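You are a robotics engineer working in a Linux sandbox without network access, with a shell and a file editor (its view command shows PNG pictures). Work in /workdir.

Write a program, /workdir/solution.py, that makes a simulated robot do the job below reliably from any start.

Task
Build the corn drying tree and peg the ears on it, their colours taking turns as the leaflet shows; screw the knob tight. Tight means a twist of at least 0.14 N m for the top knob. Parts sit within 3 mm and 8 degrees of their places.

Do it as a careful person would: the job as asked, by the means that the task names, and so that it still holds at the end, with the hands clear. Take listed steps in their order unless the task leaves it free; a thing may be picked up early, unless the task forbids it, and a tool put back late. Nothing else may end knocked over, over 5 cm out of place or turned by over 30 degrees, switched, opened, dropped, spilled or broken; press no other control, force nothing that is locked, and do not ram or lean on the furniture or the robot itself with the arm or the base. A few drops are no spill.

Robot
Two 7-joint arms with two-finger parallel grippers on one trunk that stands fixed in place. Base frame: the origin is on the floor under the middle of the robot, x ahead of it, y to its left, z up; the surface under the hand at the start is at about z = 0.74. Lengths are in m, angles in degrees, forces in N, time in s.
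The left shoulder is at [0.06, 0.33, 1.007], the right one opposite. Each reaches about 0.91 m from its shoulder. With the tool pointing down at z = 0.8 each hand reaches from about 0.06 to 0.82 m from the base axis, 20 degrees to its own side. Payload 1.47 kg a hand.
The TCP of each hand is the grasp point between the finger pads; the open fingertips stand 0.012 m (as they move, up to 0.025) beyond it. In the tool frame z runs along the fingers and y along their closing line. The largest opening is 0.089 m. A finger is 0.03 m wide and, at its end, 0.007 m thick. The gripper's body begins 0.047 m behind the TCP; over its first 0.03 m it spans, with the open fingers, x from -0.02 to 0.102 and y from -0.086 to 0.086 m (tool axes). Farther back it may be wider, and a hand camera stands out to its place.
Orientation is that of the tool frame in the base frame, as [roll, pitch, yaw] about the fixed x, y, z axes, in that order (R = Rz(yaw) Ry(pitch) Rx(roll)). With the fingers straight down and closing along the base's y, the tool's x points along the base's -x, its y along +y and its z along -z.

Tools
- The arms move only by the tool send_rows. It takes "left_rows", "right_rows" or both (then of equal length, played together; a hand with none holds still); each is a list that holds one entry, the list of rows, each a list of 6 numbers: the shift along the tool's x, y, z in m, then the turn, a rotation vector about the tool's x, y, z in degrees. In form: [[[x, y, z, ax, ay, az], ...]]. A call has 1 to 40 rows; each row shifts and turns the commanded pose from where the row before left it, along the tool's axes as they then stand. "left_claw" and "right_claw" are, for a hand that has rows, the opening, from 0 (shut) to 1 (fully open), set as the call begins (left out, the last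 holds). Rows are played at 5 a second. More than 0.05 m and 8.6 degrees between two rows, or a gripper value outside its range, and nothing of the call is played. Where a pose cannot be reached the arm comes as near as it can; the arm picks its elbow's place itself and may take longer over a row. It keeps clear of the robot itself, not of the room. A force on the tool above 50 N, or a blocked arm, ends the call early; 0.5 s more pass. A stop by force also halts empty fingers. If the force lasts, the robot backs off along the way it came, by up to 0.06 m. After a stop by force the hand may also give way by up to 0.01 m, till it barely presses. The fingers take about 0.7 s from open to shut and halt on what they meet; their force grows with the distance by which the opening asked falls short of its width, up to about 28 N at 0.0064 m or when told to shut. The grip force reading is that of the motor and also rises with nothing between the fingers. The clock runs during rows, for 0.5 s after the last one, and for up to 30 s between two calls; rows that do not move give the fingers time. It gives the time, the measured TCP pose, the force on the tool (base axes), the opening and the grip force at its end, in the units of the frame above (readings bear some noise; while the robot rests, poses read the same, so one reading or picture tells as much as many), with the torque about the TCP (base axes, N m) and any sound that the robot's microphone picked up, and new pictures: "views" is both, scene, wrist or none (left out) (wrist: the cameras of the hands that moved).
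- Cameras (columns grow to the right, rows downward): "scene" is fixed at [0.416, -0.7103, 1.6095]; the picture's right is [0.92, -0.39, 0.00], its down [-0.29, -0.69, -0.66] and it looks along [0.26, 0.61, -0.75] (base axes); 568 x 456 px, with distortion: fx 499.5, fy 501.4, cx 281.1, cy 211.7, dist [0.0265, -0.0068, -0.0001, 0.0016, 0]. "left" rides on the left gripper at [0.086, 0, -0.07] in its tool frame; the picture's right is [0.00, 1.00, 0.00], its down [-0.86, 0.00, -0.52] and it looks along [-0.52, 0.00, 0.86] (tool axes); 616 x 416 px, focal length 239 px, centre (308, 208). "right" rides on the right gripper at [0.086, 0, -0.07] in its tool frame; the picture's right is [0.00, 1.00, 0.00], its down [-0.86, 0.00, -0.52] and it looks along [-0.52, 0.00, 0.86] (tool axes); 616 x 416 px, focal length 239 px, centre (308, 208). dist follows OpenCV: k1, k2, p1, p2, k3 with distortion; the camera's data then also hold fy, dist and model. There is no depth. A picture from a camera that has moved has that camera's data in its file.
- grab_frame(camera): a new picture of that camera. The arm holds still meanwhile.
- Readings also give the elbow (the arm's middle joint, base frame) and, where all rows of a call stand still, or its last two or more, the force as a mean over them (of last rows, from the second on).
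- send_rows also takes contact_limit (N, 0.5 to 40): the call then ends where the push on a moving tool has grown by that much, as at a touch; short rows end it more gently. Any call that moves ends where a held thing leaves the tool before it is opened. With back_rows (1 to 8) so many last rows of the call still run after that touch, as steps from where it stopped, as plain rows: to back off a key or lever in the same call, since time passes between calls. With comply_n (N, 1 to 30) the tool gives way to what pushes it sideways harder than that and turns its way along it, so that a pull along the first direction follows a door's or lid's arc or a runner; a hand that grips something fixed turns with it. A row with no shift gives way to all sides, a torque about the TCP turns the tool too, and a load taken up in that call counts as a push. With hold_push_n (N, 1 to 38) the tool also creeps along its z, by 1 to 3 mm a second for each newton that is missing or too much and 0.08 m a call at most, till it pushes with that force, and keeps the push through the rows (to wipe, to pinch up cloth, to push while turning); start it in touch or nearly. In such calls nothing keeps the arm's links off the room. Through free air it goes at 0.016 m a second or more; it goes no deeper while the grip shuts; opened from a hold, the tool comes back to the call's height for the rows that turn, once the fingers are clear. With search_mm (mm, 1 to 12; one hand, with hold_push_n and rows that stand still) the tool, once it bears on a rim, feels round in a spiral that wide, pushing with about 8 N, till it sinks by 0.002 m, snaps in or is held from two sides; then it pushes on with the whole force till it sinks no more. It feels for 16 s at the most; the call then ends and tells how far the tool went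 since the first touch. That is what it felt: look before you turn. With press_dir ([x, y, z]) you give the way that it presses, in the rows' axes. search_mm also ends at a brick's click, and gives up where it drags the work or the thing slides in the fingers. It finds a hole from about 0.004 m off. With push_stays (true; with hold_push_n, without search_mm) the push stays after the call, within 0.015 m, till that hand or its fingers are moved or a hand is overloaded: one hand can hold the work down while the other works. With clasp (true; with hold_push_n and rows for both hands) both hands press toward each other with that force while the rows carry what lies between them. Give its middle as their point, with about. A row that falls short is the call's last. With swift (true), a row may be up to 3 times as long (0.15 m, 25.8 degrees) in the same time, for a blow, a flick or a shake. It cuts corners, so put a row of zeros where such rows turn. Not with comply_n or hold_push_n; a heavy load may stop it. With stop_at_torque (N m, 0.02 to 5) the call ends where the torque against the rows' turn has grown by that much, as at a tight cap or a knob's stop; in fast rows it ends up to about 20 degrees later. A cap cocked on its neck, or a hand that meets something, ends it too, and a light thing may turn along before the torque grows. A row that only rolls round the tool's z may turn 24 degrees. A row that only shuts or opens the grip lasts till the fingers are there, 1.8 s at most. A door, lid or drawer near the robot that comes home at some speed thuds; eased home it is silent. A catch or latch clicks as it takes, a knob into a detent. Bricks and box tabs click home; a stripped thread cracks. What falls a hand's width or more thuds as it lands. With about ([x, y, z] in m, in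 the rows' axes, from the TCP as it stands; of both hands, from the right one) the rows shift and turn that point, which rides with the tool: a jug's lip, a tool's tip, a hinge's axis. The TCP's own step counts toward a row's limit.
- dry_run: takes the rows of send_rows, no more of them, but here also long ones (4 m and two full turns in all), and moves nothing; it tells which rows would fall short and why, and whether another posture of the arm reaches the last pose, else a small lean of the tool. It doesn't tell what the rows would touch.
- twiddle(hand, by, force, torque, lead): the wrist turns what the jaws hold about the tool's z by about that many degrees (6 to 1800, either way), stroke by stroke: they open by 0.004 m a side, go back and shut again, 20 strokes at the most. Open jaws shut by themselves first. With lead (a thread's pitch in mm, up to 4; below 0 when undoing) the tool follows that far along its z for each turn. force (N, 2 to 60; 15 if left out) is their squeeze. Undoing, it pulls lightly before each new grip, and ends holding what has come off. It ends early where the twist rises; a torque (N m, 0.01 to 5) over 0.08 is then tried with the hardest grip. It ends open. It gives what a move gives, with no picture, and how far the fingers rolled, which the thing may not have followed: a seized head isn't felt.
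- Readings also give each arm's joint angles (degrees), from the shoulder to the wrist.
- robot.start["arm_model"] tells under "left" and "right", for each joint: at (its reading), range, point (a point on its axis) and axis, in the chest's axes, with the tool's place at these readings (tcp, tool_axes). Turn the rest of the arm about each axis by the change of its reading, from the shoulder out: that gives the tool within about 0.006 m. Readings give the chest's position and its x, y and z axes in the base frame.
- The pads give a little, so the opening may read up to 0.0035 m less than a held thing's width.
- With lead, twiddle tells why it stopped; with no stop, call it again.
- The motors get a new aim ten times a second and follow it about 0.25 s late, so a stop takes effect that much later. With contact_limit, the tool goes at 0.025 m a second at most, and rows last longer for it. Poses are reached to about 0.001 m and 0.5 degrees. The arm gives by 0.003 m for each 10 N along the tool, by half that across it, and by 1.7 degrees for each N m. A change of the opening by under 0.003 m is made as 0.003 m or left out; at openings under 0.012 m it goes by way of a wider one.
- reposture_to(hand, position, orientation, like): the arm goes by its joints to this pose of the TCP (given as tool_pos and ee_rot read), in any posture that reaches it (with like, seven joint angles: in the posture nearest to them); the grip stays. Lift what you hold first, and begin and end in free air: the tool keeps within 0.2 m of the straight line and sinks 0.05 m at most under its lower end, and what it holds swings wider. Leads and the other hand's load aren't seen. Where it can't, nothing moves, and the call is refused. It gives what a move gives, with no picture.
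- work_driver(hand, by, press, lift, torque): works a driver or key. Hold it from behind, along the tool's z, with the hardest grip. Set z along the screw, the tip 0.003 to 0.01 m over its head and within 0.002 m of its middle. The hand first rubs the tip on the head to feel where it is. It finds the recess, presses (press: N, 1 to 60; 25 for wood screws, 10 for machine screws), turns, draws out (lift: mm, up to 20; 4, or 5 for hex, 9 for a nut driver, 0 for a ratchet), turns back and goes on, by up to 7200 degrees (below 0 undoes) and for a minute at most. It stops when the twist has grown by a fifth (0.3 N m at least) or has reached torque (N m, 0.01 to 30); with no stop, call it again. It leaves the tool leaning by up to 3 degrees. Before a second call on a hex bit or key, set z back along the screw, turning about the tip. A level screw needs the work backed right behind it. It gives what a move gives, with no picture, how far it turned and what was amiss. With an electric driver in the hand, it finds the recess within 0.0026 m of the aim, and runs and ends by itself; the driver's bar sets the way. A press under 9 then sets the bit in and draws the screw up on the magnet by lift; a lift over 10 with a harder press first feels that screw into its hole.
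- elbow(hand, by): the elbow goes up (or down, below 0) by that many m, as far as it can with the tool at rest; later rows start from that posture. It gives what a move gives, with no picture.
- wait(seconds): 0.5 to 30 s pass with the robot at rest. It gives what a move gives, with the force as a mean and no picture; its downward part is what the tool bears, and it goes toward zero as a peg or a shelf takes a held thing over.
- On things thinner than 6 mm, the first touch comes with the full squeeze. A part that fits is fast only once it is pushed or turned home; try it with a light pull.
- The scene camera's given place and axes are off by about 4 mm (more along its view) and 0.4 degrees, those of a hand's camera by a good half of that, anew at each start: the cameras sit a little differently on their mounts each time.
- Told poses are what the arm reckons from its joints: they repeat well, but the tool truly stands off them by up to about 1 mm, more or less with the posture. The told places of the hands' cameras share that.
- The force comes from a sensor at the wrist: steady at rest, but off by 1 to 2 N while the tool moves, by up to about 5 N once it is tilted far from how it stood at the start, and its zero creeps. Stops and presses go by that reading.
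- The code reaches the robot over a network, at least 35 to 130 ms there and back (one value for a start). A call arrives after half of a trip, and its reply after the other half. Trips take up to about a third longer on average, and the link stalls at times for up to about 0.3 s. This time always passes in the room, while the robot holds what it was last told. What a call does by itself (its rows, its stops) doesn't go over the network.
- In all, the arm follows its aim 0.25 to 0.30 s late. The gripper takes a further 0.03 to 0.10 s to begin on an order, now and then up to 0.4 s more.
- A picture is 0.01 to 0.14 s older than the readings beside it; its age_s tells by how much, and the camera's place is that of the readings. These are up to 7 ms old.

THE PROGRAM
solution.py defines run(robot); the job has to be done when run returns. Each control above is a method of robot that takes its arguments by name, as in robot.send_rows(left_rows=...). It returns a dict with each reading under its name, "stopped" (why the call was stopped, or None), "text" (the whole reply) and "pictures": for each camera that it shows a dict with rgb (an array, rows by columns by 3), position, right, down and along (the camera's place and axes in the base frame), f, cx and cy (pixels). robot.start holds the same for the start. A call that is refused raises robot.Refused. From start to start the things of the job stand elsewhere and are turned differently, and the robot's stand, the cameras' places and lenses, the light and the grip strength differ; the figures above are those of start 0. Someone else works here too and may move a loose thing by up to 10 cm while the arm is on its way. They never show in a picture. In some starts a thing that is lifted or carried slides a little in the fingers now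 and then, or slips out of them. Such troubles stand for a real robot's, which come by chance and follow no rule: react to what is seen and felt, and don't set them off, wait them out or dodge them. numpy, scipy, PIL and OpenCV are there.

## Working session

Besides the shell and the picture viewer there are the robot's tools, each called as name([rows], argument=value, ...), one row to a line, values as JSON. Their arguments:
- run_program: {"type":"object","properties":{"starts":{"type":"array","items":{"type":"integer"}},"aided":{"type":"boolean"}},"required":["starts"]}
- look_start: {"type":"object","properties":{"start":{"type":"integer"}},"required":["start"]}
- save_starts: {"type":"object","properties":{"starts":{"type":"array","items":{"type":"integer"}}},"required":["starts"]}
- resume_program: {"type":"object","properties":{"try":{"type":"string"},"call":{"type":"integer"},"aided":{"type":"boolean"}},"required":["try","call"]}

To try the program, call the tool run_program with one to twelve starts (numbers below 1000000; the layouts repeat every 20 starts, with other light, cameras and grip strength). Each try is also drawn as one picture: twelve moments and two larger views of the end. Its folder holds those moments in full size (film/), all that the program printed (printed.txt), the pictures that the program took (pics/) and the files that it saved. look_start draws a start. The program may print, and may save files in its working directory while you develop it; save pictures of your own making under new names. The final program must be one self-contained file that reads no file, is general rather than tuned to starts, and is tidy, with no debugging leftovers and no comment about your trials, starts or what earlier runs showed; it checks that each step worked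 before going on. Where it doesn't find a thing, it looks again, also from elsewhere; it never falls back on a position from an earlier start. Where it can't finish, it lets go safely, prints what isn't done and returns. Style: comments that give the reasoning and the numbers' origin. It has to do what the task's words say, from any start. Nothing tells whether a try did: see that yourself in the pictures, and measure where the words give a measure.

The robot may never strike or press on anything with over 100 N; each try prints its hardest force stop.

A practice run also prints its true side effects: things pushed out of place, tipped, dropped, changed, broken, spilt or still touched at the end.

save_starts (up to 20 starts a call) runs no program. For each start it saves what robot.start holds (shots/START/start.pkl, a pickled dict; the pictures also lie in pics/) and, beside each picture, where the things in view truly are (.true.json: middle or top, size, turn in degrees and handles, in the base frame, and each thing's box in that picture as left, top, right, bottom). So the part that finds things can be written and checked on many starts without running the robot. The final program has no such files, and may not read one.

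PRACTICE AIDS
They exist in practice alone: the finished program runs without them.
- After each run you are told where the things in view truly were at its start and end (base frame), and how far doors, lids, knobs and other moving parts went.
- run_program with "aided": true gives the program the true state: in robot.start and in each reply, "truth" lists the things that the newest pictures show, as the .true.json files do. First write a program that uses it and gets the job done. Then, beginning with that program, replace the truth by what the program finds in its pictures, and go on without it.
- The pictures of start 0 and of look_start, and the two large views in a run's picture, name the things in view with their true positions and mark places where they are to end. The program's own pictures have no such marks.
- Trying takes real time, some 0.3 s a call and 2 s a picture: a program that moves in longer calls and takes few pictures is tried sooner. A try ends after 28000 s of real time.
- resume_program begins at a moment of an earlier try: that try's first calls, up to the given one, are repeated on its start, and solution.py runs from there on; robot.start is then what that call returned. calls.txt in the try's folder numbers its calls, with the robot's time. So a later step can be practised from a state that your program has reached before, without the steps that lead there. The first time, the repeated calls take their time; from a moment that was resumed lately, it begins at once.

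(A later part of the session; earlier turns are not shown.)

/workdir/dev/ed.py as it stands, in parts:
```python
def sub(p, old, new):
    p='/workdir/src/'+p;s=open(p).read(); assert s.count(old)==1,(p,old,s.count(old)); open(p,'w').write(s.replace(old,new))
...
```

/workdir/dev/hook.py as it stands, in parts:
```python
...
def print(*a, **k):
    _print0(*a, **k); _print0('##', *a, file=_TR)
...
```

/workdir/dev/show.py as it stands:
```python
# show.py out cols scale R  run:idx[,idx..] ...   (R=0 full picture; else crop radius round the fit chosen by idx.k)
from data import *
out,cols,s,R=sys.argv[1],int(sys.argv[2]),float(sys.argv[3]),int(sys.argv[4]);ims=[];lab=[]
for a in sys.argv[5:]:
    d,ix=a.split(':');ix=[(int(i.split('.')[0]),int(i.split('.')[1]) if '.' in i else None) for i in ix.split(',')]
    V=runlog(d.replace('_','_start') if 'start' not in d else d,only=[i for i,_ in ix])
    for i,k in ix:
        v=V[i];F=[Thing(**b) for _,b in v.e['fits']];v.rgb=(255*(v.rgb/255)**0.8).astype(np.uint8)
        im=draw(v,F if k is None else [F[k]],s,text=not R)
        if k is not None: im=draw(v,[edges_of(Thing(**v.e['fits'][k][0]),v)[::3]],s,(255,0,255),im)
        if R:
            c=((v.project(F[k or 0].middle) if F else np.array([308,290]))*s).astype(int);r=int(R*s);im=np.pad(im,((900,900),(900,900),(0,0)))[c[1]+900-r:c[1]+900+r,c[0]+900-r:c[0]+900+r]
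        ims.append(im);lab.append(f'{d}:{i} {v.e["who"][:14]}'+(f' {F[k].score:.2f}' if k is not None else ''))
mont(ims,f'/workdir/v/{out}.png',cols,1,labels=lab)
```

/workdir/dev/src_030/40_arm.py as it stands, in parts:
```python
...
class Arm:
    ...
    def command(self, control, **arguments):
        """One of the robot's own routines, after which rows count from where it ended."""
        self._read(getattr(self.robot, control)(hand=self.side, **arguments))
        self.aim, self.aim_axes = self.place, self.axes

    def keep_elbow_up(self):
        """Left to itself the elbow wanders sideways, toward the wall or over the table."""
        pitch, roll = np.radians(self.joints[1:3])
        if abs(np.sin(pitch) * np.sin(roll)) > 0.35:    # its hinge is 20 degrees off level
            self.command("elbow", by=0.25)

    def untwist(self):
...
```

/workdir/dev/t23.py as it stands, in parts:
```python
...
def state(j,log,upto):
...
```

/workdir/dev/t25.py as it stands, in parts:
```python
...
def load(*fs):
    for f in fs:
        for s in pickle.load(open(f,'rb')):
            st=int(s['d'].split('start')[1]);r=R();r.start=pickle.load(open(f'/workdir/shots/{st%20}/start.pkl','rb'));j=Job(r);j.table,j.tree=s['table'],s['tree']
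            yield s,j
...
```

```bash
cd /workdir; cat src/10_head.py | sed -n 1,200p
```

```text
"""Builds the corn drying tree and pegs the ears on it, in the leaflet's order.

Leaflet: foot, short spacer, large wheel, 4 yellow and 4 red ears in turn, long
spacer, small wheel, washer, knob, 3 purple and 3 cream ears in turn.

One hand works at a time, whichever has the easier reach. Things are found by laying
their known outlines over the hand cameras' pictures. Each is looked at again just
before it is taken, in the fingers, and after it is let go, and is felt into its
seat. After any mishap the whole table is looked over afresh. What has fallen is stood
up again, and the tree is taken apart as far as need be to get at it.
Lengths are in m and angles in degrees, in the base frame unless said otherwise.
"""
import itertools
from collections import Counter
from contextlib import suppress
from dataclasses import dataclass, field, replace
from functools import cached_property, partial

import cv2
import numpy as np
from scipy.spatial import KDTree
from scipy.spatial.transform import Rotation

MM = 0.001
UP = np.array([0.0, 0.0, 1.0])

# ---------------------------------------------------------------------------
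# The kit. Sizes are measured from calibrated hand camera pictures.
# ---------------------------------------------------------------------------
TABLE = 0.74                    # from the robot's description
TRAY, RIM = 4 * MM, 10 * MM     # a tray's floor and its rim over the table
# Turned shapes as (height, radius) in mm. A wheel's entry is its hub.
PROFILES = {kind: np.array(points) * MM for kind, points in {
    "ear": [(0, 11.8), (3, 13.3), (8, 14.6), (14, 15.1), (22, 15.25), (32, 14.9),
            (42, 13.8), (50, 12.2), (57, 9.8), (63.5, 6.2)],
    "short spacer": [(0, 12.8), (20, 12.8)],
    "long spacer": [(0, 12.75), (60, 12.75)],
    "washer": [(0, 11.7), (10, 11.7)],
    "knob": [(0, 8.2), (8.5, 14.6), (19.5, 14.6), (24.2, 10)],
    "knob's neck": [(0, 8.2), (8.5, 8.2)],
    "knob's head": [(8.5, 14.6), (19.5, 14.6), (24.2, 10)],
    "large wheel": [(0, 16), (26, 16)],
    "small wheel": [(0, 16), (26, 16)],
    "foot": [(0, 85), (8, 85)],
    "rod": [(17, 3.9), (171, 3.9), (174, 2.6)],
    "peg": [(0, 3), (16, 3), (20, 1.2)],
}.items()}
WHEELS = {"large wheel": (8, 98 * MM), "small wheel": (6, 58 * MM)}  # pegs, their circle
BORE_RADIUS = 4.5 * MM         # under a chamfer 1 mm deep
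PAD_HEIGHT, PAD_RADIUS, PEG_LENGTH, SPOKE_HALF_WIDTH = 8 * MM, 11 * MM, 20 * MM, 3.6 * MM
# Each part's underside over the table once stacked: the foot rises to 17 mm at
# the rod, and the parts' heights add up from there.
SEATS = {"short spacer": 17 * MM, "large wheel": 37 * MM, "long spacer": 63 * MM,
         "small wheel": 123 * MM, "washer": 149 * MM, "knob": 159 * MM}
FOOT_TOP = 13 * MM              # mean height of the foot's shallow cone, felt with a fingertip
ROD_TOP = TABLE + 174 * MM
THREAD_PITCH = 1.25             # mm, that of an M8 rod
THREAD_LENGTH = 7.5 * MM        # the knob stands so far over its seat before it is turned
UPRIGHT = 25.0                  # a thing that leans more than this has fallen over
PROPPED = {"short spacer": [35], "washer": [35], "knob": [35, 150]}     # leans against a rim
EAR_COLOURS = {"large wheel": ("yellow", "red"), "small wheel": ("purple", "cream")}
# Tones as (lightness, redness, yellowness), see View: that of the table's wood, and
# each thing's difference from it with the spread that light and shade give it.
WOOD_TONE = np.array([4.96, 0.64, 0.64], np.float32)
TONES = {"red ear": ((-0.7, 0.83, -0.25), (0.5, 0.35, 0.2)),
         "yellow ear": ((-0.15, 0.08, 0.83), (0.5, 0.18, 0.3)),
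         "purple ear": ((-0.85, -0.17, -0.92), (0.5, 0.2, 0.24)),
         "cream ear": ((0.0, -0.34, -0.14), (0.5, 0.12, 0.12)),
         "short spacer": ((-0.6, -0.1, -0.24), (0.5, 0.15, 0.14)),
         "long spacer": ((-0.7, -0.08, -0.2), (0.5, 0.15, 0.14)),
         "lying spacer": ((-0.45, 0.04, -0.16), (0.3, 0.16, 0.14)),     # its side is lit
         "spacer on wood": ((-1.0, 0.2, 0.07), (0.3, 0.12, 0.12)),      # the table tints its side
         "washer": ((-0.1, -0.15, 0.6), (0.7, 0.28, 0.42)),
         "knob": ((-0.7, -0.48, -0.51), (0.5, 0.12, 0.12)),
         "foot": ((-0.55, -0.46, -0.52), (0.5, 0.12, 0.12)),
         "large wheel": ((0.1, -0.12, -0.05), (0.6, 0.15, 0.15)),
         "small wheel": ((0.1, -0.12, -0.05), (0.6, 0.15, 0.15))}
SEEN = 0.33                     # support from which a match counts; chance gives about 0.2
FOUND = 0.5                     # share of a thing's edges that a true fit finds at the least
SEATED = 0.58                   # the same on the tree, whose other parts lend edges by chance

# ---------------------------------------------------------------------------
# The hand, in the tool frame (from the robot's description and its pictures).
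# ---------------------------------------------------------------------------
FULL_OPENING = 0.0888
CAMERA_PLACE = np.array([0.0858, 0.0, -0.0707])
CAMERA_AXES = np.array([[0, 1, 0], [-0.856, 0, -0.517], [-0.517, 0, 0.856]]).T


class Trouble(Exception):
    """A step did not work out; it may be tried again after a fresh look."""


def unit(vector):
    return vector / np.maximum(np.linalg.norm(vector, axis=-1, keepdims=True), 1e-12)


def level(angle):
    """Level unit vector(s) at the given angle(s) from the base's x."""
    angle = np.radians(angle)
    return np.stack([np.cos(angle), np.sin(angle), np.zeros_like(angle)], axis=-1)


def bearing(vector):
    return float(np.degrees(np.arctan2(vector[1], vector[0])))


def wrap(angle, period=360.0):
    return (angle + period / 2) % period - period / 2


def turn(rotation_vector):
    return Rotation.from_rotvec(rotation_vector, degrees=True).as_matrix()


def at_height(point, z):
    return np.array([point[0], point[1], z])


def apart(a, b):
    """Distance seen from above."""
    return float(np.hypot(a[0] - b[0], a[1] - b[1]))


def grid(centre, radius, step):
    """Points that cover a level disc."""
    steps = np.arange(-(radius // step), radius // step + 1) * step
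    offsets = np.stack(np.meshgrid(steps, steps, [0.0]), axis=-1).reshape(-1, 3)
    return centre + offsets[np.linalg.norm(offsets, axis=1) <= radius]


def ring(centre, axis, radius, count):
    first = unit(np.cross(axis, [0.3, 0.9, 0.1]))
    angles = np.arange(count) * 2 * np.pi / count
    return centre + radius * (np.outer(np.cos(angles), first)
                              + np.outer(np.sin(angles), np.cross(axis, first)))


def tool_axes(heading, tilt):
    """Tool frame with a level closing line. The camera stands out toward `heading`;
    a positive `tilt` points the fingers that way and brings the camera over them."""
    ahead, (cosine, sine, _) = level(heading), level(tilt)
    return np.array([cosine * ahead + sine * UP, level(heading - 90), sine * ahead - cosine * UP]).T


def finger_advance(opening):
    """The fingers swing on 55 mm links, so they stand farther out as they close."""
    sideways = 35.5 * MM - (FULL_OPENING - opening) / 2
    return np.sqrt((55 * MM) ** 2 - sideways ** 2) - 42 * MM


def finger_drop(tilt):
    """Lowest finger corner under the TCP: tips 25 mm beyond it, 30 mm wide."""
    tilt = np.radians(tilt)
    return 25 * MM * np.cos(tilt) + 15 * MM * abs(np.sin(tilt))


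def least_height(tilt, floor):
    """The lowest that the TCP may go with the fingers over the floor, and with the
    camera and the box on the hand's back (see hand_boxes) over the trays' rims."""
    cosine, sine, _ = level(tilt)
    body_drop = max(-113 * sine - 56 * cosine, 62 * sine - 72 * cosine) * MM
    return max(floor + finger_drop(tilt), TABLE + 15 * MM + body_drop)


def hand_boxes(opening):
    """The hand as boxes [box, low or high, xyz]; the first two are the fingers."""
    y, z = opening / 2 / MM, finger_advance(opening) / MM
    paired = [((-15.5, y, z - 30), (15.5, y + 9, z + 12)),      # finger
              ((-19, y - 1, -55), (19, y + 14, z - 29)),        # its pivot
              ((-8, y + 14, -55), (8, y + 24, z - 33)),         # outer link, as steps
              ((-8, y + 24, -60), (8, y + 35, z - 40)),
              ((-8, y + 35, -80), (8, y + 50, z - 47))]
    boxes = []
    for low, high in paired:
        boxes += [(low, high), ((low[0], -high[1], low[2]), (high[0], -low[1], high[2]))]
    boxes += [((-28, -54, -150), (28, 54, -46)),                # housing
              ((-62, -20, -135), (-28, 20, -72)),               # box on its back
              ((70, -18, -102), (113, 18, -56)),                # camera
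              ((28, -8, -150), (80, 8, -88)),                   # camera strut
              ((-50, -50, -190), (50, 50, -150)),               # force sensor
              ((-65, -65, -310), (65, 65, -190))]               # wrist
    return np.array(boxes) * MM


@dataclass(eq=False)
class Thing:
    """A part and its pose: `base` is the middle of its underside, `axis` its own up."""
    kind: str
    base: np.ndarray
    axis: np.ndarray = field(default_factory=UP.copy)
    yaw: float = 0.0            # bearing of a wheel's first spoke
    colour: str = ""            # of an ear
    score: float = 0.0          # how well the pictures bear it out, 0 to 1
    upset: bool = False         # it may have fallen, and come to rest any way up
    off_rim: float = None       # bearing away from a rim that the fingers have met beside it

    @property
    def name(self):
        return f"{self.colour} {self.kind}".strip()
```

```bash
cd /workdir; grep -c "OFF \[('large wheel', None" runs/*/trace.txt | grep -v ":0"; grep -h "OFF" runs/02[5-7]*/trace.txt | sed 's/[0-9])/N)/' | sort | uniq -c; cd dev; python3 - <<'E'
from data import *
for run in ('032_start221','032_start223','032_start234'):
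    log=pickle.load(open(f'/workdir/runs/{run}/log.pkl','rb'))
    print(run,[(i,e['side'][0]) for i,e in enumerate(log) if i>len(log)-20 and abs(e['pic']['position'][1])<.1])
E
python3 show.py a 3 0.7 0 032_221:245,246,251 032_223:141,147 032_234:79
```

```text
runs/025_start166/trace.txt:1
runs/026_start164/trace.txt:1
runs/026_start165/trace.txt:1
runs/026_start168/trace.txt:2
runs/026_start169/trace.txt:1
runs/027_start165/trace.txt:2
runs/027_start170/trace.txt:1
runs/027_start183/trace.txt:1
runs/027_start186/trace.txt:1
runs/027_start197/trace.txt:1
runs/032_start234/trace.txt:5
    108 ## OFF [('large wheel', N)]
     12 ## OFF [('large wheel', None)]
     11 ## OFF [('long spacer', None)]
     10 ## OFF [('small wheel', None)]
      2 ## OFF []
032_start221 [(245, 'r'), (248, 'l'), (251, 'l'), (254, 'r')]
032_start223 [(141, 'l'), (144, 'r'), (147, 'r'), (150, 'l')]
032_start234 [(208, 'l'), (211, 'r'), (214, 'r'), (217, 'l')]
```

View /workdir/v/a.png

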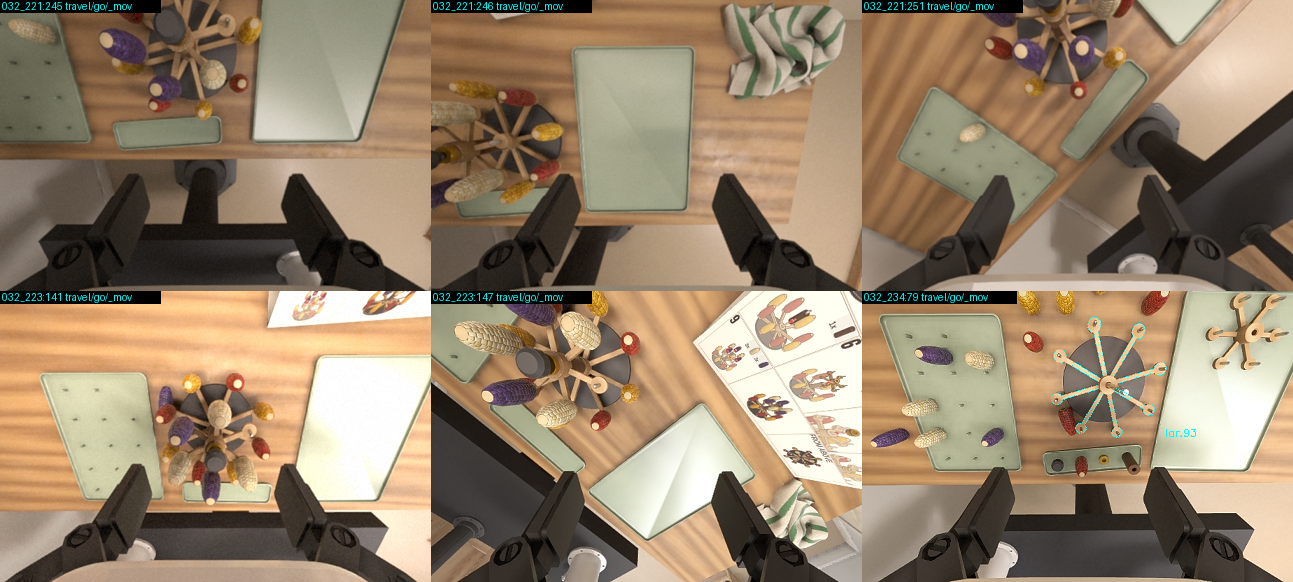

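```bash
cd /workdir; for f in runs/02[5-7]*/trace.txt runs/032_start234/trace.txt; do grep -A8 "OFF \[('large wheel', None" $f | grep -m2 "reach_down\|PIC" | cut -c1-120 | sed "s|^|$(echo $f | cut -d/ -f2) |"; done; sed -n 200,269p src/10_head.py
```

```text
025_start166 592.4 r travel/go/_move1/move [597.6  46.6 849.6] h85 t34 w42.0 F[-1.2  0.   0.3] Tz-0.08 q[15, 34, 16, 99, 37, 34, -86]
025_start166 594.8 r bring_closer/pick/reach_down/feel [598.9  44.4 816.6] h85 t34 w42.0 F[-0.8 -0.2  0.5] Tz-0.05 q[15, 38, 17, 99, 
026_start164 893.7 r travel/go/_move1/move [605.1 -62.  849. ] h75 t34 w42.0 F[ 0.8 -0.1  0. ] Tz0.06 q[25, 25, -6, 110, 55, 37, -98]
026_start164 896.1 r bring_closer/pick/reach_down/feel [604.2 -62.2 816.3] h75 t34 w42.0 F[ 1.  -0.5  0.1] Tz0.08 q[24, 29, -3, 110, 
026_start165 776.2 r travel/go/_move1/move [639.7 -43.9 849.5] h72 t34 w41.6 F[-0.6 -0.1  0.5] Tz-0.05 q[18, 30, 4, 103, 47, 33, -89]
026_start165 778.4 r bring_closer/pick/reach_down/feel [640.  -42.  816.6] h72 t34 w41.6 F[-0.5 -0.3  0.4] Tz-0.03 q[17, 34, 6, 103, 
026_start168 939.6 r travel/go/_move1/move [ 509.6 -105.3  849.1] h-32 t34 w46.7 F[-3.4  1.3  2.6] Tz0.06 q[-6, 16, 44, 128, -65, 48,
026_start168 941.3 r bring_closer/pick/reach_down/feel [ 508.9 -104.9  841.3] h-32 t34 w46.7 F[-5.6  2.3  1.8] Tz0.01 q[-6, 17, 44, 1
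026_start169 771.3 r travel/go/_move1/move [ 590.2 -147.8  846.5] h97 t58 w42.0 F[ 0.  -0.2  0.3] Tz-0.04 q[-4, 34, 5, 103, 60, 70, -
026_start169 773.7 r bring_closer/pick/reach_down/feel [ 589.1 -147.3  812.6] h97 t58 w42.0 F[-0.2 -0.1  0.4] Tz-0.07 q[-3, 38, 4, 10
027_start165 693.2 r travel/go/_move1/move [639.5 -44.  848.8] h74 t34 w42.0 F[-0.8 -0.2 -0.2] Tz-0.06 q[8, 32, 15, 103, 39, 32, -86]
027_start165 695.5 r bring_closer/pick/reach_down/feel [640.1 -43.2 816.1] h74 t34 w42.0 F[-0.3 -0.6  0.2] Tz-0.01 q[7, 36, 16, 102, 
027_start170 940.1 r travel/go/_move1/move [588.3  17.9 849.3] h-18 t34 w42.5 F[-1.1 -0.1 -0.5] Tz0.05 q[68, 34, -32, 106, -26, 30, 8
027_start170 942.3 r bring_closer/pick/reach_down/feel [589.4  17.8 817. ] h-18 t34 w42.5 F[-1.   0.  -0.7] Tz0.05 q[67, 38, -32, 106
027_start183 791.2 r travel/go/_move1/move [501.8  64.6 849.1] h102 t34 w42.5 F[ 0.5 -0.4  0.4] Tz0.03 q[1, 31, 37, 111, 25, 35, -90]
027_start183 793.4 r bring_closer/pick/reach_down/feel [502.   64.5 816.1] h102 t34 w42.5 F[ 0.6 -0.4  0.7] Tz0.04 q[2, 35, 36, 111, 
027_start186 948.0 r travel/go/_move1/move [598.4  46.3 848.4] h86 t34 w42.1 F[-0.4 -0.4 -0.2] Tz-0.03 q[14, 35, 17, 98, 35, 35, -86]
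027_start186 950.3 r bring_closer/pick/reach_down/feel [597.2  47.  815.5] h86 t34 w42.1 F[-0.4 -0.3  0. ] Tz-0.02 q[14, 38, 18, 99, 
027_start197 806.9 r travel/go/_move1/move [623.9 -88.  849.1] h-24 t34 w41.9 F[0.1 0.4 0.9] Tz-0.04 q[38, 26, -10, 110, -47, 31, 92]
027_start197 809.4 r bring_closer/pick/reach_down/feel [624.  -88.3 816.1] h-24 t34 w41.9 F[0.  0.4 1.1] Tz-0.03 q[38, 30, -11, 110, 
032_start234 543.0 r travel/go/_move1/move [582.6  18.4 848.7] h-14 t34 w46.4 F[-3.4  0.5  2.3] Tz0.01 q[43, 28, -4, 106, -50, 34, 93
032_start234 545.0 r bring_closer/pick/reach_down/feel [582.5  18.5 835.1] h-14 t34 w46.1 F[-6.5 -0.1  1.5] Tz-0.02 q[43, 30, -5, 106
        return f"{self.colour} {self.kind}".strip()

    @property
    def height(self):
        return PROFILES[self.kind][-1, 0]

    @property
    def radius(self):
        return PROFILES[self.kind][:, 1].max()

    @property
    def middle(self):
        return self.base + self.axis * self.height / 2

    @property
    def lean(self):
        return float(np.degrees(np.arccos(np.clip(self.axis[2], -1, 1))))

    @property
    def lying(self):
        return UPRIGHT < self.lean < 180 - UPRIGHT

    @property
    def extent(self):
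        """Heights of its lowest and its highest point."""
        heights, spans = PROFILES[self.kind].T * level(self.lean)[:2, None]
        return self.base[2] + min(heights - spans), self.base[2] + max(heights + spans)

    def laid(self, direction, lean=90):
        """This standing thing, tipped over in the same place."""
        tipped = self.moved(np.zeros(3), turn(lean * level(direction + 90)), self.middle)
        return tipped.moved((self.base[2] - tipped.extent[0]) * UP)

    def reversed(self):
        return replace(self, axis=-self.axis, base=self.base + self.height * self.axis)

    def spokes(self):
        """A wheel's spoke directions."""
        count = WHEELS[self.kind][0]
        flat = level(self.yaw + np.arange(count) * 360 / count)
        return unit(flat - np.outer(flat @ self.axis, self.axis))

    def pads(self):
        """Where ears stand on a wheel."""
        return self.base + PAD_HEIGHT * self.axis + WHEELS[self.kind][1] * self.spokes()

    def moved(self, shift, rotation=np.eye(3), about=None):
        about = self.base if about is None else about
        return replace(self, base=about + shift + rotation @ (self.base - about),
                       axis=rotation @ self.axis, yaw=bearing(rotation @ level(self.yaw)))

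    @cached_property
    def surface(self):
        """Points on the thing, for keeping the hand clear of it."""
        heights, radii = PROFILES[self.kind].T
        if self.lean > UPRIGHT:
            along = np.linspace(heights[0], heights[-1], 2 + int(self.height / (9 * MM)))
        else:       # what lies under the widest ring is out of harm's way
            along = heights[np.flatnonzero(radii == radii.max())[-1]:]
        rings = [(self.base + height * self.axis, np.interp(height, heights, radii))
                 for height in along]
        if self.kind in WHEELS:
            for pad, spoke in zip(self.pads(), self.spokes()):
                rings += [(pad, PAD_RADIUS), (pad + PEG_LENGTH * self.axis, 3 * MM)]
                rings += [(pad - inward * spoke, SPOKE_HALF_WIDTH)
                          for inward in np.arange(22 * MM, WHEELS[self.kind][1] - 20 * MM, 15 * MM)]
        return np.vstack([ring(centre, self.axis, radius, 4 + int(radius / (1.8 * MM)))
                          for centre, radius in rings])
```

```bash
cd /workdir; cat src/30_find.py
```

```text
# ---------------------------------------------------------------------------
# Finding things
# ---------------------------------------------------------------------------
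def calibrate(view):
    """Finds how the camera sits on its mount, from the fingers' outlines."""
    everywhere = np.ones_like(view.clear)
    fingers = finger_edges(view)
    shifts = np.array(list(itertools.product(np.arange(-7, 8) * MM, repeat=3)))
    rough = shifts[np.argmax(edge_match(view, fingers, shifts, everywhere)[0])]
    fine, _, _ = refine(lambda shift, _: [(view, fingers + [rough + shift, 0 * UP], everywhere)],
                        view.tool_place, [3 * MM] * 3 + [0] * 3, (4, 3, 2, 2))
    view.mount[:] = -(rough + fine) @ view.tool_axes


def hides(other, thing, eye):
    if other.kind in ("foot", "peg"):
        return False
    if {thing.kind, other.kind} & {"foot", *WHEELS}:    # flat and wide: the higher one hides
        return other.middle[2] > thing.middle[2]
    return np.linalg.norm(other.middle - eye) < np.linalg.norm(thing.middle - eye) - 5 * MM


def sight_of(thing, view, others):
    """The part of the picture in which neither the hand nor others hide the thing."""
    return view.clear_of(other for other in others if hides(other, thing, view.eye))


def settle(thing, views, others=(), riders=(), shift=(3, 3, 2), lean=0.0, reaches=(5, 3, 2, 2)):
    """The thing's exact pose from a rough one, scored by the share of its edges that
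    are found. `shift` (mm) and `lean` say how far off it may be. `others` may hide
    it; `riders` move with it and lend it their edges."""
    def fit(parts, views, spread, reaches):
        def sightings(*motion):
            return [(view, edges_of(part.moved(*motion, thing.middle), view), mask)
                    for part, view, mask in sights]

        sights = [(part, view, sight_of(part, view, others)) for view in views for part in parts]
        return refine(sightings, thing.middle, spread, reaches)

    spin = 4.0 if thing.kind in WHEELS or thing.lean > UPRIGHT else 0.0
    parts = [thing, *riders]
    *motion, tally = fit(parts, views, [*np.multiply(shift, MM), lean, lean, spin], reaches)
    parts = [part.moved(*motion, thing.middle) for part in parts]
    if len(views) > 1:          # from afar, pictures disagree by a few mm: each gets some play
        tally = sum(fit(parts, [view], [MM, MM, 0, 0, 0, 0], (3, 2))[2] for view in views)
    return replace(parts[0], score=tally[0] / max(tally[1], 30))


def edge_match(view, edges, shifts, mask):
    """For each shift of the edges: how well the picture's edges run along them (1 at
    best, 0 by chance) times the share of them in sight, and that share."""
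    x, y = to_pixels(view, edges)[1].T
    pixels = view.project(edges[:, 0] + shifts[:, None])
    visible = sample(mask, pixels)
    match = (sample(view.grain, pixels) * np.c_[x * x - y * y, 2 * x * y]).sum(axis=2)
    return (match * visible).mean(axis=1), visible.mean(axis=1)


def likeness(tones, thing):
    names = [thing.name]
    if "spacer" in thing.kind:
        names = ["lying spacer"] if thing.lying else [thing.name, "spacer on wood"]
    misses = [(((tones - usual) / spread) ** 2).sum(axis=-1)
              for usual, spread in np.float32([TONES[name] for name in names])]
    return np.exp(-0.5 * np.min(misses, axis=0))


def support(thing, views, masks, shifts=np.zeros((1, 3)), alike_enough=0.45):
    """How well the outline bears out the thing at each shift, 0 to 1; marked down where
    the colour is not alike enough."""
    sums = np.zeros((4, len(shifts)))
    for view, mask in zip(views, masks):
        if len(views) == 1 or view.overlooks(thing.middle):
            sums[:2] += edge_match(view, edges_of(thing, view), shifts, mask)
            inside = thing.middle + 0.6 * (contour(thing, view.eye, 12) - thing.middle)
            pixels = view.project(inside + shifts[:, None])
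            alike, visible = likeness(sample(view.tones, pixels), thing), sample(mask, pixels)
            sums[2:] += (alike * visible).mean(axis=1), visible.mean(axis=1)
    outline, colour = sums[::2] / np.maximum(sums[1::2], 0.7)   # a glimpse is no proof
    return outline * np.where(colour >= alike_enough, 1, colour / 0.45)


def borne_out(fit, views, others):
    """Whether a thing that was expected there is there. Close by, the hand shades it and
    brass mirrors what is around, so colour only serves to tell the ears apart."""
    masks = [sight_of(fit, view, others) for view in views]
    return (fit.score > FOUND
            and support(fit, views, masks, alike_enough=0.08 * (fit.kind == "ear"))[0] > SEEN)


def follow(thing, view):
    """Where a thing has got to between the pads, along which it may slide and swivel."""
    def exactly(rough):
        return settle(rough, [view], shift=(1.5, 1.5, 1.5), lean=2, reaches=(4, 3, 2, 2))

    stayed = exactly(thing)
    if stayed.score > 0.8:
        return stayed
    steps = np.arange(-14, 25) * MM
    shifts = np.array([(x, 0, z) for x in steps[:29] for z in steps]) @ view.tool_axes.T
    turns = [angle * view.tool_axes[:, 1] for angle in np.arange(-30, 31, 2.5)]
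    if thing.kind in WHEELS:    # the hub has twelve flats and may roll onto one
        turns = turns[9:-9] + [angle * thing.axis for angle in np.arange(-16, 17, 2)]
    poses = []
    for rotation in turns:
        turned = thing.moved(np.zeros(3), turn(rotation), thing.middle)
        match, seen = edge_match(view, edges_of(turned, view), shifts, view.clear)
        # Of equal matches, the one nearest to the last known pose is taken.
        scores = (match / np.maximum(seen, 0.6) - 5 * np.linalg.norm(shifts, axis=1)
                  - np.linalg.norm(rotation) / 400)
        poses.append(replace(turned.moved(shifts[np.argmax(scores)]), score=scores.max()))
    slid = exactly(best(poses))
    return slid if slid.score > stayed.score + 0.05 else stayed


def resting(name, fallen=False):
    """The ways a thing may rest, halfway between table and tray, its middle at x = y = 0.
    After a fall it may lie on its side, or have landed on a rim."""
    colour, kind = name.split() if name.endswith(" ear") else ("", name)
    thing = Thing(kind, UP * (TABLE + (0 if kind == "foot" else TRAY / 2)), colour=colour)
    standing = thing.moved(RIM * UP) if fallen else thing
    if kind in WHEELS:          # in turns that move the pads by 5 mm
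        count, reach = WHEELS[kind]
        return [replace(standing, yaw=yaw) for yaw in np.arange(0, 360 / count, 0.3 / reach)]
    if not fallen:
        return [standing]
    directions = range(0, 360 if kind in ("ear", "knob") else 180, 15)
    poses = [standing, *(thing.laid(direction) for direction in directions)]
    if kind == "knob":          # upside down, or on the edges of its neck and its head
        poses += [thing.reversed(), *(thing.laid(direction, 53) for direction in directions[::2])]
    return poses


def find(models, views, spots, others=()):
    """Sweeps the models over the spots, all of one height; returns the matches, best first."""
    model, spots = models[-1], spots - TABLE * UP
    centre = spots.mean(axis=0)
    masks = [sight_of(model.moved(centre), view, others) for view in views]
    # Only spots that show the thing's colour in most pictures are worth a closer look.
    votes, voters = np.zeros((2, len(spots)))
    window = np.ones([1 + 2 * round(300 * model.radius)] * 2)
    for view, mask in zip(views, masks):
        alike = cv2.dilate(cv2.blur(likeness(view.tones, model), (3, 3)), window)
        pixels = view.project(spots + model.middle)
        voting = sample(cv2.dilate(mask, window), pixels) * view.overlooks(spots + model.middle)
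        votes += voting * (sample(alike, pixels) > 0.4)
        voters += voting
    spots = spots[votes > 0.55 * voters]
    if model.kind in WHEELS:    # coloured like the table, so the hub's top narrows it down
        top = closed(ring(centre + model.reversed().base, UP, model.radius, 16))
        match, seen = sum(np.array(edge_match(view, top, spots - centre, mask))
                          * view.overlooks(spots + model.middle)
                          for view, mask in zip(views, masks))
        spots = spots[np.argsort(-match / (seen + 0.5))[:200]]
    matches = []
    tiles = np.round(spots / (40 * MM))     # the outline hardly changes within a tile
    for tile in np.unique(tiles, axis=0):
        within = spots[(tiles == tile).all(axis=1)]
        for model in models:
            placed, shifts = model.moved(within.mean(axis=0)), within - within.mean(axis=0)
            scores = support(placed, views, masks, shifts)
            matches += [replace(placed.moved(shifts[index]), score=scores[index])
                        for index in np.argsort(-scores)[:8] if scores[index] > SEEN]
    return distinct(matches)


def ranked(things):
    return sorted(things, key=lambda thing: -thing.score)


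def best(things):
    return ranked(things)[0]


def without(things, thing):
    return [other for other in things if other is not thing]


def distinct(things):
    """Of things that would take up the same room, keeps the best supported."""
    kept = []
    for thing in ranked(things):
        if all(apart(thing.middle, other.middle) > 0.85 * (thing.radius + other.radius)
               for other in kept):
            kept.append(thing)
    return kept


def wood_votes(views, masks, spots):
    """For each spot of the table: in how many pictures it shows wood, and shows at all."""
    votes = np.zeros((2, len(spots)))
    for view, mask in zip(views, masks):
        pixels = view.project(spots)
        voting = sample(mask, pixels) * (len(views) == 1 or view.overlooks(spots))
        votes += voting * (np.abs(sample(view.tones, pixels)[:, 1:]) < 0.2).all(axis=1), voting
    return votes


def way_off_rim(thing, place, view):
    """The level direction in which the thing's floor, wood or tray, goes on at that place."""
    directions = level(np.arange(0, 360, 10))
    around = at_height(place, TABLE + RIM / 2) + 30 * MM * directions
    wood, seen = wood_votes([view], [view.clear_of([thing])], around)
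    in_tray = not thing.lying and abs(thing.extent[0] - TABLE - TRAY) < TRAY / 2
    return -unit((wood if in_tray else seen - wood) @ directions)


def nudged(thing, views, masks, radius):
    """The thing, shifted to where its outline fits best."""
    shifts = grid(np.zeros(3), radius, radius / 6)
    scores = support(thing, views, masks, shifts, alike_enough=0)
    return replace(thing.moved(shifts[np.argmax(scores)]), score=scores.max())


def wood_around(thing, views, others, margin):
    """The share of bare wood in what shows round the thing."""
    radius = WHEELS[thing.kind][1] + PAD_RADIUS if thing.kind in WHEELS else thing.radius
    around = ring(at_height(thing.middle, TABLE + TRAY / 2), UP, radius + margin, 40)
    masks = [view.clear_of([thing]) * sight_of(thing, view, others) for view in views]
    wood, seen = wood_votes(views, masks, around).sum(axis=1)
    return wood / max(seen, 1)


def place_exactly(thing, views, others):
    """Settles a loose thing. What shows around it tells whether it stands in a tray."""
    if thing.lean % 180 > 1 or thing.extent[0] > TABLE + TRAY + MM:
        # Only pictures from several sides tell how high it has come to rest.
        return settle(thing, views, others, shift=(3, 3, 4 if len(views) > 1 else 0.5), lean=5)
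    floor = TABLE if wood_around(thing, views, others, 3 * MM) > 0.45 else TABLE + TRAY
    return settle(thing.moved((floor - thing.extent[0]) * UP), views, others, shift=(3, 3, 0))


def examine(thing, views, others):
    """A loose thing's exact pose from a rough one. If it lies or may have fallen, the
    other ways that it could rest in are tried too."""
    def merit(fit):
        return fit.score + support(fit, views, masks, alike_enough=0)[0]

    views = [view for view in views if view.overlooks(thing.middle)] or views
    masks = [sight_of(thing, view, others) for view in views]
    fit = place_exactly(nudged(thing, views, masks, 6 * MM), views, others)
    if not (thing.upset or thing.lying):
        return fit
    upright, fallen = resting(thing.name), resting(thing.name, fallen=True)
    fallen += [upright[0].laid(direction, lean)
               for lean in PROPPED.get(thing.kind, []) for direction in range(0, 360, 30)]
    if thing.kind == "washer" and not 0.08 < wood_around(fit, views, others, 5 * MM) < 0.92:
        # Its side is as dark as its shadow, so it may look propped up where no rim is.
        fallen = [model for model in fallen if model.lean > 80]
    on_tree = any(other.kind == "foot" and apart(other.base, thing.middle) < other.radius
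                  for other in others)
    spot = at_height(thing.middle, on_tree * (fit.extent[0] - upright[0].base[2]))
    guesses = [nudged(model.moved(spot), views, masks, 9 * MM) for model in upright + fallen]
    rival = max((place_exactly(guess, views, others) for guess in ranked(guesses)[:8]), key=merit)
    return replace(rival, upset=thing.upset) if merit(rival) > merit(fit) + 0.08 else fit
```

```bash
cd /workdir/dev; python3 show.py a 2 1 0 032_234:80,81; grep -A7 "OFF \[('large wheel', None" ../runs/026_start168/trace.txt | cut -c1-150 | head -12
```

```text
## OFF [('large wheel', None)]
939.6 r travel/go/_move1/move [ 509.6 -105.3  849.1] h-32 t34 w46.7 F[-3.4  1.3  2.6] Tz0.06 q[-6, 16, 44, 128, -65, 48, 117] e[18, -31, 128] PIC125 
      fit place_exactly large wheel [ 514.9 -109.4  777.7] d[-0.4 -0.1  0. ] ax[ 0.1 -0.1] yaw27.5 s0.89 n1
941.3 r bring_closer/pick/reach_down/feel [ 508.9 -104.9  841.3] h-32 t34 w46.7 F[-5.6  2.3  1.8] Tz0.01 q[-6, 17, 44, 128, -67, 48, 119] e[19, -31, 1
## Mishap: the fingers met something beside the large wheel
944.9 r travel/go/_move1/move [ 544.2  -73.8 1030.7] h-1 t10 w89.0 F[-0.6 -0.5 -0.4] Tz0.01 q[-22, 12, 58, 100, -17, 66, 40] e[16, -32, 129] PIC126 
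946.0 r travel/go/_move1/move [ 540.2  -70.5 1029.6] h-0 t10 w89.0 F[-0.6 -0.5 -0.2] Tz0.01 q[-23, 11, 58, 101, -17, 66, 40] e[16, -32, 129] PIC127 
948.9 r travel/go/_move1/move [ 660.3 -299.9 1030.3] h0 t20 w89.0 F[-0.6  0.  -0.5] Tz0.0 q[-41, 14, 49, 102, -16, 50, 13] e[16, -37, 128] PIC128 
--
## OFF [('large wheel', None)]
1089.2 l rest/go/_move1/move [ 460.   350.4 1030.5] h-0 t-0 w89.0 F[ 0.4 -0.4 -1. ] Tz-0.01 q[-16, -15, 11, 122, 3, 73, -6] e[4, 31, 130]  
1094.7 r travel/go/_move1/move [ 513.8 -113.3  848.7] h88 t34 w42.2 F[-0.7 -0.6 -0.2] Tz-0.05 q[-15, 14, 32, 128, 44, 37, -108] e[18, -33, 128] PIC145
```

View /workdir/v/a.png

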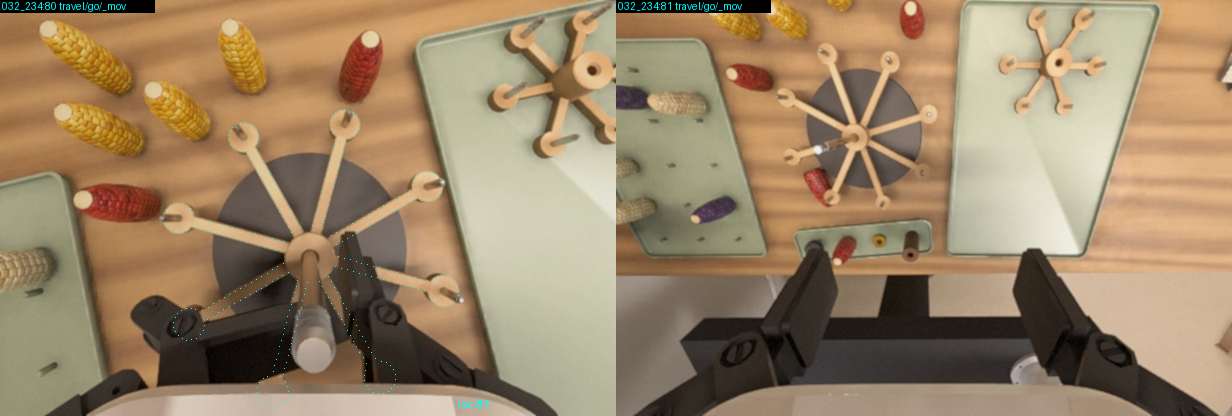

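```bash
cd /workdir; grep -n twiddle runs/030_start200/calls.txt; cat > solution.py <<'E'
def run(robot):
    s = robot.start
    side = min(("left", "right"), key=lambda h: s[h + "_tool_pos"][2])
    print(side, s[side + "_tool_pos"], s[side + "_gripper_width"])
    for k in range(5):
        r = robot.twiddle(hand=side, by=-720, lead=-1.25, torque=0.46)
        print(r["time"], r[side + "_tool_pos"], r[side + "_ee_rot"], r[side + "_gripper_width"], r[side + "_force"], r[side + "_joint angles"][6], r["stopped"])
        print([l for l in r["text"].split("\n") if not l.startswith(("time", "left_", "right_", "chest"))])
        if r["stopped"] and k: break
    r = robot.send_rows(**{side + "_rows": [[[0, 0, -0.005, 0, 0, 0]] * 6]}, contact_limit=4, views="wrist")
    print(r[side + "_tool_pos"], r[side + "_gripper_width"], r["stopped"])
    raise SystemExit("test only")
E
```

```text
136:136 438.2 s twiddle
137:137 489.2 s twiddle
138:138 546.5 s twiddle
```

resume_program(try="030_start200", call=138)

```text
start 200: the program crashed; ended at 754 s after 5 calls; force stops 0; side effects: tree knob is still touched; picture: runs/033_start200/film.png
truly, at the start (base frame, m): drying tree foot middle [0.616, -0.098, 0.827], turned -176.0 degrees; short spacer middle [0.448, -0.064, 0.754], turned -91.0 degrees; large peg wheel middle [0.538, -0.357, 0.758], turned -91.0 degrees; yellow corn ear middle [0.78, 0.364, 0.772], turned 71.0 degrees; red corn ear middle [0.514, 0.212, 0.776], turned -110.0 degrees; yellow corn ear middle [0.781, 0.256, 0.772], turned 32.0 degrees; red corn ear middle [0.444, 0.369, 0.772], turned -14.0 degrees; yellow corn ear middle [0.462, 0.127, 0.776], turned 112.0 degrees; red corn ear middle [0.595, 0.22, 0.776], turned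 -90.0 degrees; yellow corn ear middle [0.627, 0.386, 0.772], turned 38.0 degrees; red corn ear middle [0.595, 0.154, 0.776], turned -90.0 degrees; long spacer middle [0.445, -0.177, 0.774], turned -91.0 degrees; small peg wheel middle [0.72, -0.36, 0.758], turned -91.0 degrees; purple corn ear middle [0.784, 0.196, 0.772], turned -3.0 degrees; cream corn ear middle [0.634, 0.295, 0.776], turned 119.0 degrees; purple corn ear middle [0.513, 0.278, 0.776], turned -67.0 degrees
truly, at the end (base frame, m): drying tree foot middle [0.616, -0.098, 0.827], turned -176.0 degrees; short spacer middle [0.616, -0.098, 0.767], turned -108.0 degrees; large peg wheel middle [0.616, -0.098, 0.791], turned -72.0 degrees; yellow corn ear middle [0.709, -0.067, 0.817], turned 69.0 degrees; red corn ear middle [0.529, -0.053, 0.817], turned -153.0 degrees; yellow corn ear middle [0.646, -0.19, 0.817], turned -5.0 degrees; red corn ear middle [0.661, -0.01, 0.817], turned -50.0 degrees; yellow corn ear middle [0.586, -0.004, 0.817], turned 105.0 degrees; red corn ear middle [0.572, -0.184, 0.817], turned -116.0 degrees; yellow corn ear middle [0.523, -0.127, 0.817], turned -18.0 degrees; red corn ear middle [0.703, -0.142, 0.817], turned -105.0 degrees; long spacer middle [0.616, -0.098, 0.833], turned -151.0 degrees; small peg wheel middle [0.616, -0.098, 0.877], turned -42.0 degrees; purple corn ear middle [0.784, 0.196, 0.772], turned -3.0 degrees; cream corn ear middle [0.634, 0.295, 0.776], turned 119.0 degrees; purple corn ear middle [0.512, 0.278, 0.776], turned -67.0 degrees
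right [0.6162, -0.0974, 0.9333] 0.0445
612.4 [0.6156, -0.0976, 0.9359] [178.9, -0.1, 26.8] 0.0445 [0.0, -0.3, -0.2] -0.7 None
['fingers rolled: -720.0', 'strokes: 6']
678.3 [0.6153, -0.0978, 0.9389] [179.1, -0.1, 27.1] 0.0445 [0.1, -0.5, 0.0] -1.2 None
['fingers rolled: -720.0', 'strokes: 6']
743.4 [0.6159, -0.0975, 0.9417] [179.0, -0.1, 27.4] 0.0445 [-0.2, -0.2, 0.1] -1.5 None
['fingers rolled: -720.0', 'strokes: 6']
752.3 [0.6153, -0.0975, 0.9471] [-179.0, 0.4, -162.4] 0.0289 [-0.1, -0.2, -0.1] -163.1 it has come off its thread and is still held
['fingers rolled: -170.0', 'strokes: 2', 'stopped: it has come off its thread and is still held']
[0.6147, -0.0965, 0.9774] 0.0289 None
test only
```

```bash
cd /workdir/dev; cat ed.py; cat > e9.py <<'E'
from ed import *
sub('40_arm.py','''    def keep_elbow_up(self):
        """Left to itself the elbow wanders sideways, toward the wall or over the table."""
        pitch, roll = np.radians(self.joints[1:3])
        if abs(np.sin(pitch) * np.sin(roll)) > 0.35:    # its hinge is 20 degrees off level
            self.command("elbow", by=0.25)
''','''    def keep_elbow_up(self, allowed):
        """Left to itself the elbow wanders sideways, toward the wall or over the table.
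        It is raised where its hinge is more degrees off level than `allowed`."""
        pitch, roll = np.radians(self.joints[1:3])
        if abs(np.sin(pitch) * np.sin(roll)) > np.sin(np.radians(allowed)):
            self.command("elbow", by=0.25)
''')
E
python3 - <<'E'
import re,glob
import numpy as np
# what does the left arm look like after an elbow call?
for f in sorted(glob.glob('/workdir/runs/0[23]*_*/trace.txt'))[-14:]:
    prev=None
    for l in open(f):
        m=re.match(r'\s*([\d.]+) (l) (\S+) \[(.*?)\] h(-?\d+) t(-?\d+).* q\[(.*?)\] e\[(.*?)\]',l)
        if m:
            q=np.array(eval(m[7]));off=round(float(np.sin(np.radians(q[1]))*np.sin(np.radians(q[2]))),2)
            cur=(q[:3].tolist(),eval(m[8]),off)
            if 'elbow' in m[3] and abs(prev[2])<0.45: print([round(float(v)) for v in m[4].split()],prev,cur)
            prev=cur
E
```

```text
def sub(p, old, new):
    p='/workdir/src/'+p;s=open(p).read(); assert s.count(old)==1,(p,old,s.count(old)); open(p,'w').write(s.replace(old,new))
def between(p,a,b,new):
    p='/workdir/src/'+p;s=open(p).read(); i=s.index(a); j=s.index(b,i) if b else len(s); open(p,'w').write(s[:i]+new+s[j:])
[601, 60, 898] ([-3, 35, 38], (26, 31, 122), 0.35) ([0, 34, 34], (26, 30, 123), 0.31)
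[748, 180, 846] ([-17, 64, 26], (34, 39, 109), 0.39) ([-11, 62, 15], (34, 37, 110), 0.23)
[537, -92, 862] ([82, 42, -40], (12, 11, 120), -0.43) ([69, 37, -23], (16, 13, 121), -0.24)
[720, 90, 853] ([8, 59, 27], (33, 27, 112), 0.39) ([14, 57, 13], (32, 25, 112), 0.19)
[773, 386, 847] ([14, 51, -29], (32, 29, 115), -0.38) ([12, 50, -26], (32, 30, 116), -0.34)
[696, 16, 989] ([-4, 40, 40], (28, 31, 121), 0.41) ([16, 34, 9], (26, 26, 122), 0.09)
[540, 70, 1030] ([-86, -26, 104], (10, 19, 126), -0.43) ([-95, -18, 119], (12, 22, 128), -0.27)
[400, 280, 1030] ([-39, -40, 38], (-4, 21, 126), -0.4) ([-8, -31, 15], (-4, 30, 128), -0.13)
[598, 459, 846] ([25, 31, -44], (24, 29, 124), -0.36) ([-2, 24, -12], (23, 35, 125), -0.08)
[598, 50, 971] ([-4, 34, 45], (26, 31, 123), 0.4) ([13, 28, 19], (23, 27, 124), 0.15)
[577, -178, 988] ([70, 42, -35], (16, 13, 120), -0.38) ([66, 40, -28], (17, 13, 120), -0.3)
[513, -124, 985] ([22, 38, 36], (25, 22, 121), 0.36) ([28, 36, 26], (24, 21, 122), 0.26)
[400, 280, 1030] ([-44, -39, 38], (-3, 20, 126), -0.39) ([-14, -30, 16], (-4, 29, 129), -0.14)
[400, 280, 1030] ([-36, -38, 34], (-4, 22, 126), -0.34) ([-19, -33, 22], (-5, 27, 128), -0.2)
[539, 69, 1030] ([-81, -23, 100], (9, 20, 127), -0.38) ([-92, -12, 117], (11, 25, 129), -0.19)
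[660, 150, 853] ([40, 42, -33], (25, 20, 120), -0.36) ([37, 40, -28], (25, 21, 120), -0.3)
[589, 20, 849] ([-15, 37, 44], (27, 35, 122), 0.42) ([0, 31, 26], (25, 31, 123), 0.23)
[400, 280, 1030] ([-40, -40, 39], (-4, 20, 126), -0.4) ([-13, -31, 19], (-4, 29, 128), -0.17)
[778, 62, 857] ([3, 56, 26], (33, 30, 113), 0.36) ([7, 55, 19], (32, 28, 114), 0.27)
[717, 392, 849] ([-44, 41, 42], (24, 46, 120), 0.44) ([-32, 36, 28], (25, 42, 122), 0.28)
[668, 40, 898] ([42, 50, -30], (27, 18, 116), -0.38) ([37, 48, -21], (27, 19, 117), -0.27)
[676, -6, 986] ([6, 44, 39], (29, 27, 119), 0.44) ([27, 39, 1], (26, 23, 120), 0.01)
[837, 32, 849] ([33, 68, -26], (32, 19, 108), -0.41) ([30, 67, -21], (32, 20, 108), -0.33)
```

```bash
cd /workdir/dev; python3 - <<'E'
import re,glob
import numpy as np
n=0
for f in sorted(glob.glob('/workdir/runs/0[123]*_*/trace.txt')):
    prev=None;cnt=[0,0,0];state=[0,0,0]
    for l in open(f):
        m=re.match(r'\s*([\d.]+) (l) (\S+) \[(.*?)\] h(-?\d+) t(-?\d+).* q\[(.*?)\] e\[(.*?)\](.*)',l)
        if m:
            q=np.array(eval(m[7]));cur=([round(float(v)) for v in m[4].split()],q.tolist(),eval(m[8])[1],float(m[1]))
            if 'untwist/command' in m[3]:
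                n+=1
                if n%3==0 or 'stopped' in m[9]: print(prev,cur[1:],m[9][:50])
            for k,t in enumerate((-30,-35,-40)):
                s=q[2]<t
                cnt[k]+=int(s and not state[k]);state[k]=s
            prev=cur
    if '/015' in f or '/010' in f: print(cnt,end=' ')
print(n)
E
```

```text
[6, 3, 1] [4, 1, 1] [5, 3, 3] [4, 1, 1] [1, 1, 0] [0, 0, 0] [0, 0, 0] [0, 0, 0] [4, 1, 0] [0, 0, 0] [6, 3, 3] [2, 2, 0] [0, 0, 0] [2, 1, 0] [0, 0, 0] [0, 0, 0] [0, 0, 0] [3, 2, 0] [5, 2, 1] [0, 0, 0] [0, 0, 0] [5, 1, 0] [0, 0, 0] [0, 0, 0] ([540, 71, 1100], [-96, -19, 116, 84, 9, 82, 56], 22, 776.5) ([-1, -15, -2, 110, 0, 84, -2], 33, 779.6)   
([393, 39, 1100], [-22, -24, 55, 110, 12, 77, 45], 25, 65.3) ([0, -15, -2, 111, -1, 84, -2], 33, 67.2)   
([540, 70, 1100], [-101, -17, 123, 84, 6, 82, 59], 23, 1049.2) ([-1, -15, -1, 111, 0, 84, -3], 33, 1052.5)   
([304, 67, 1103], [-10, -33, 40, 116, 21, 90, -19], 27, 67.6) ([-1, -14, -1, 110, 0, 85, -3], 33, 69.4)   
([540, 70, 1100], [-97, -18, 118, 84, 8, 82, 58], 22, 902.2) ([-1, -15, -2, 110, 0, 84, -2], 33, 905.3)   
([324, -112, 1102], [55, 15, 29, 87, -51, 100, 115], 22, 331.4) ([0, -15, -3, 110, 0, 84, -2], 33, 334.6)   
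([323, -111, 1102], [55, 15, 29, 87, -50, 100, 114], 22, 393.9) ([0, -15, -2, 110, 0, 84, -2], 33, 397.2)   
22
```

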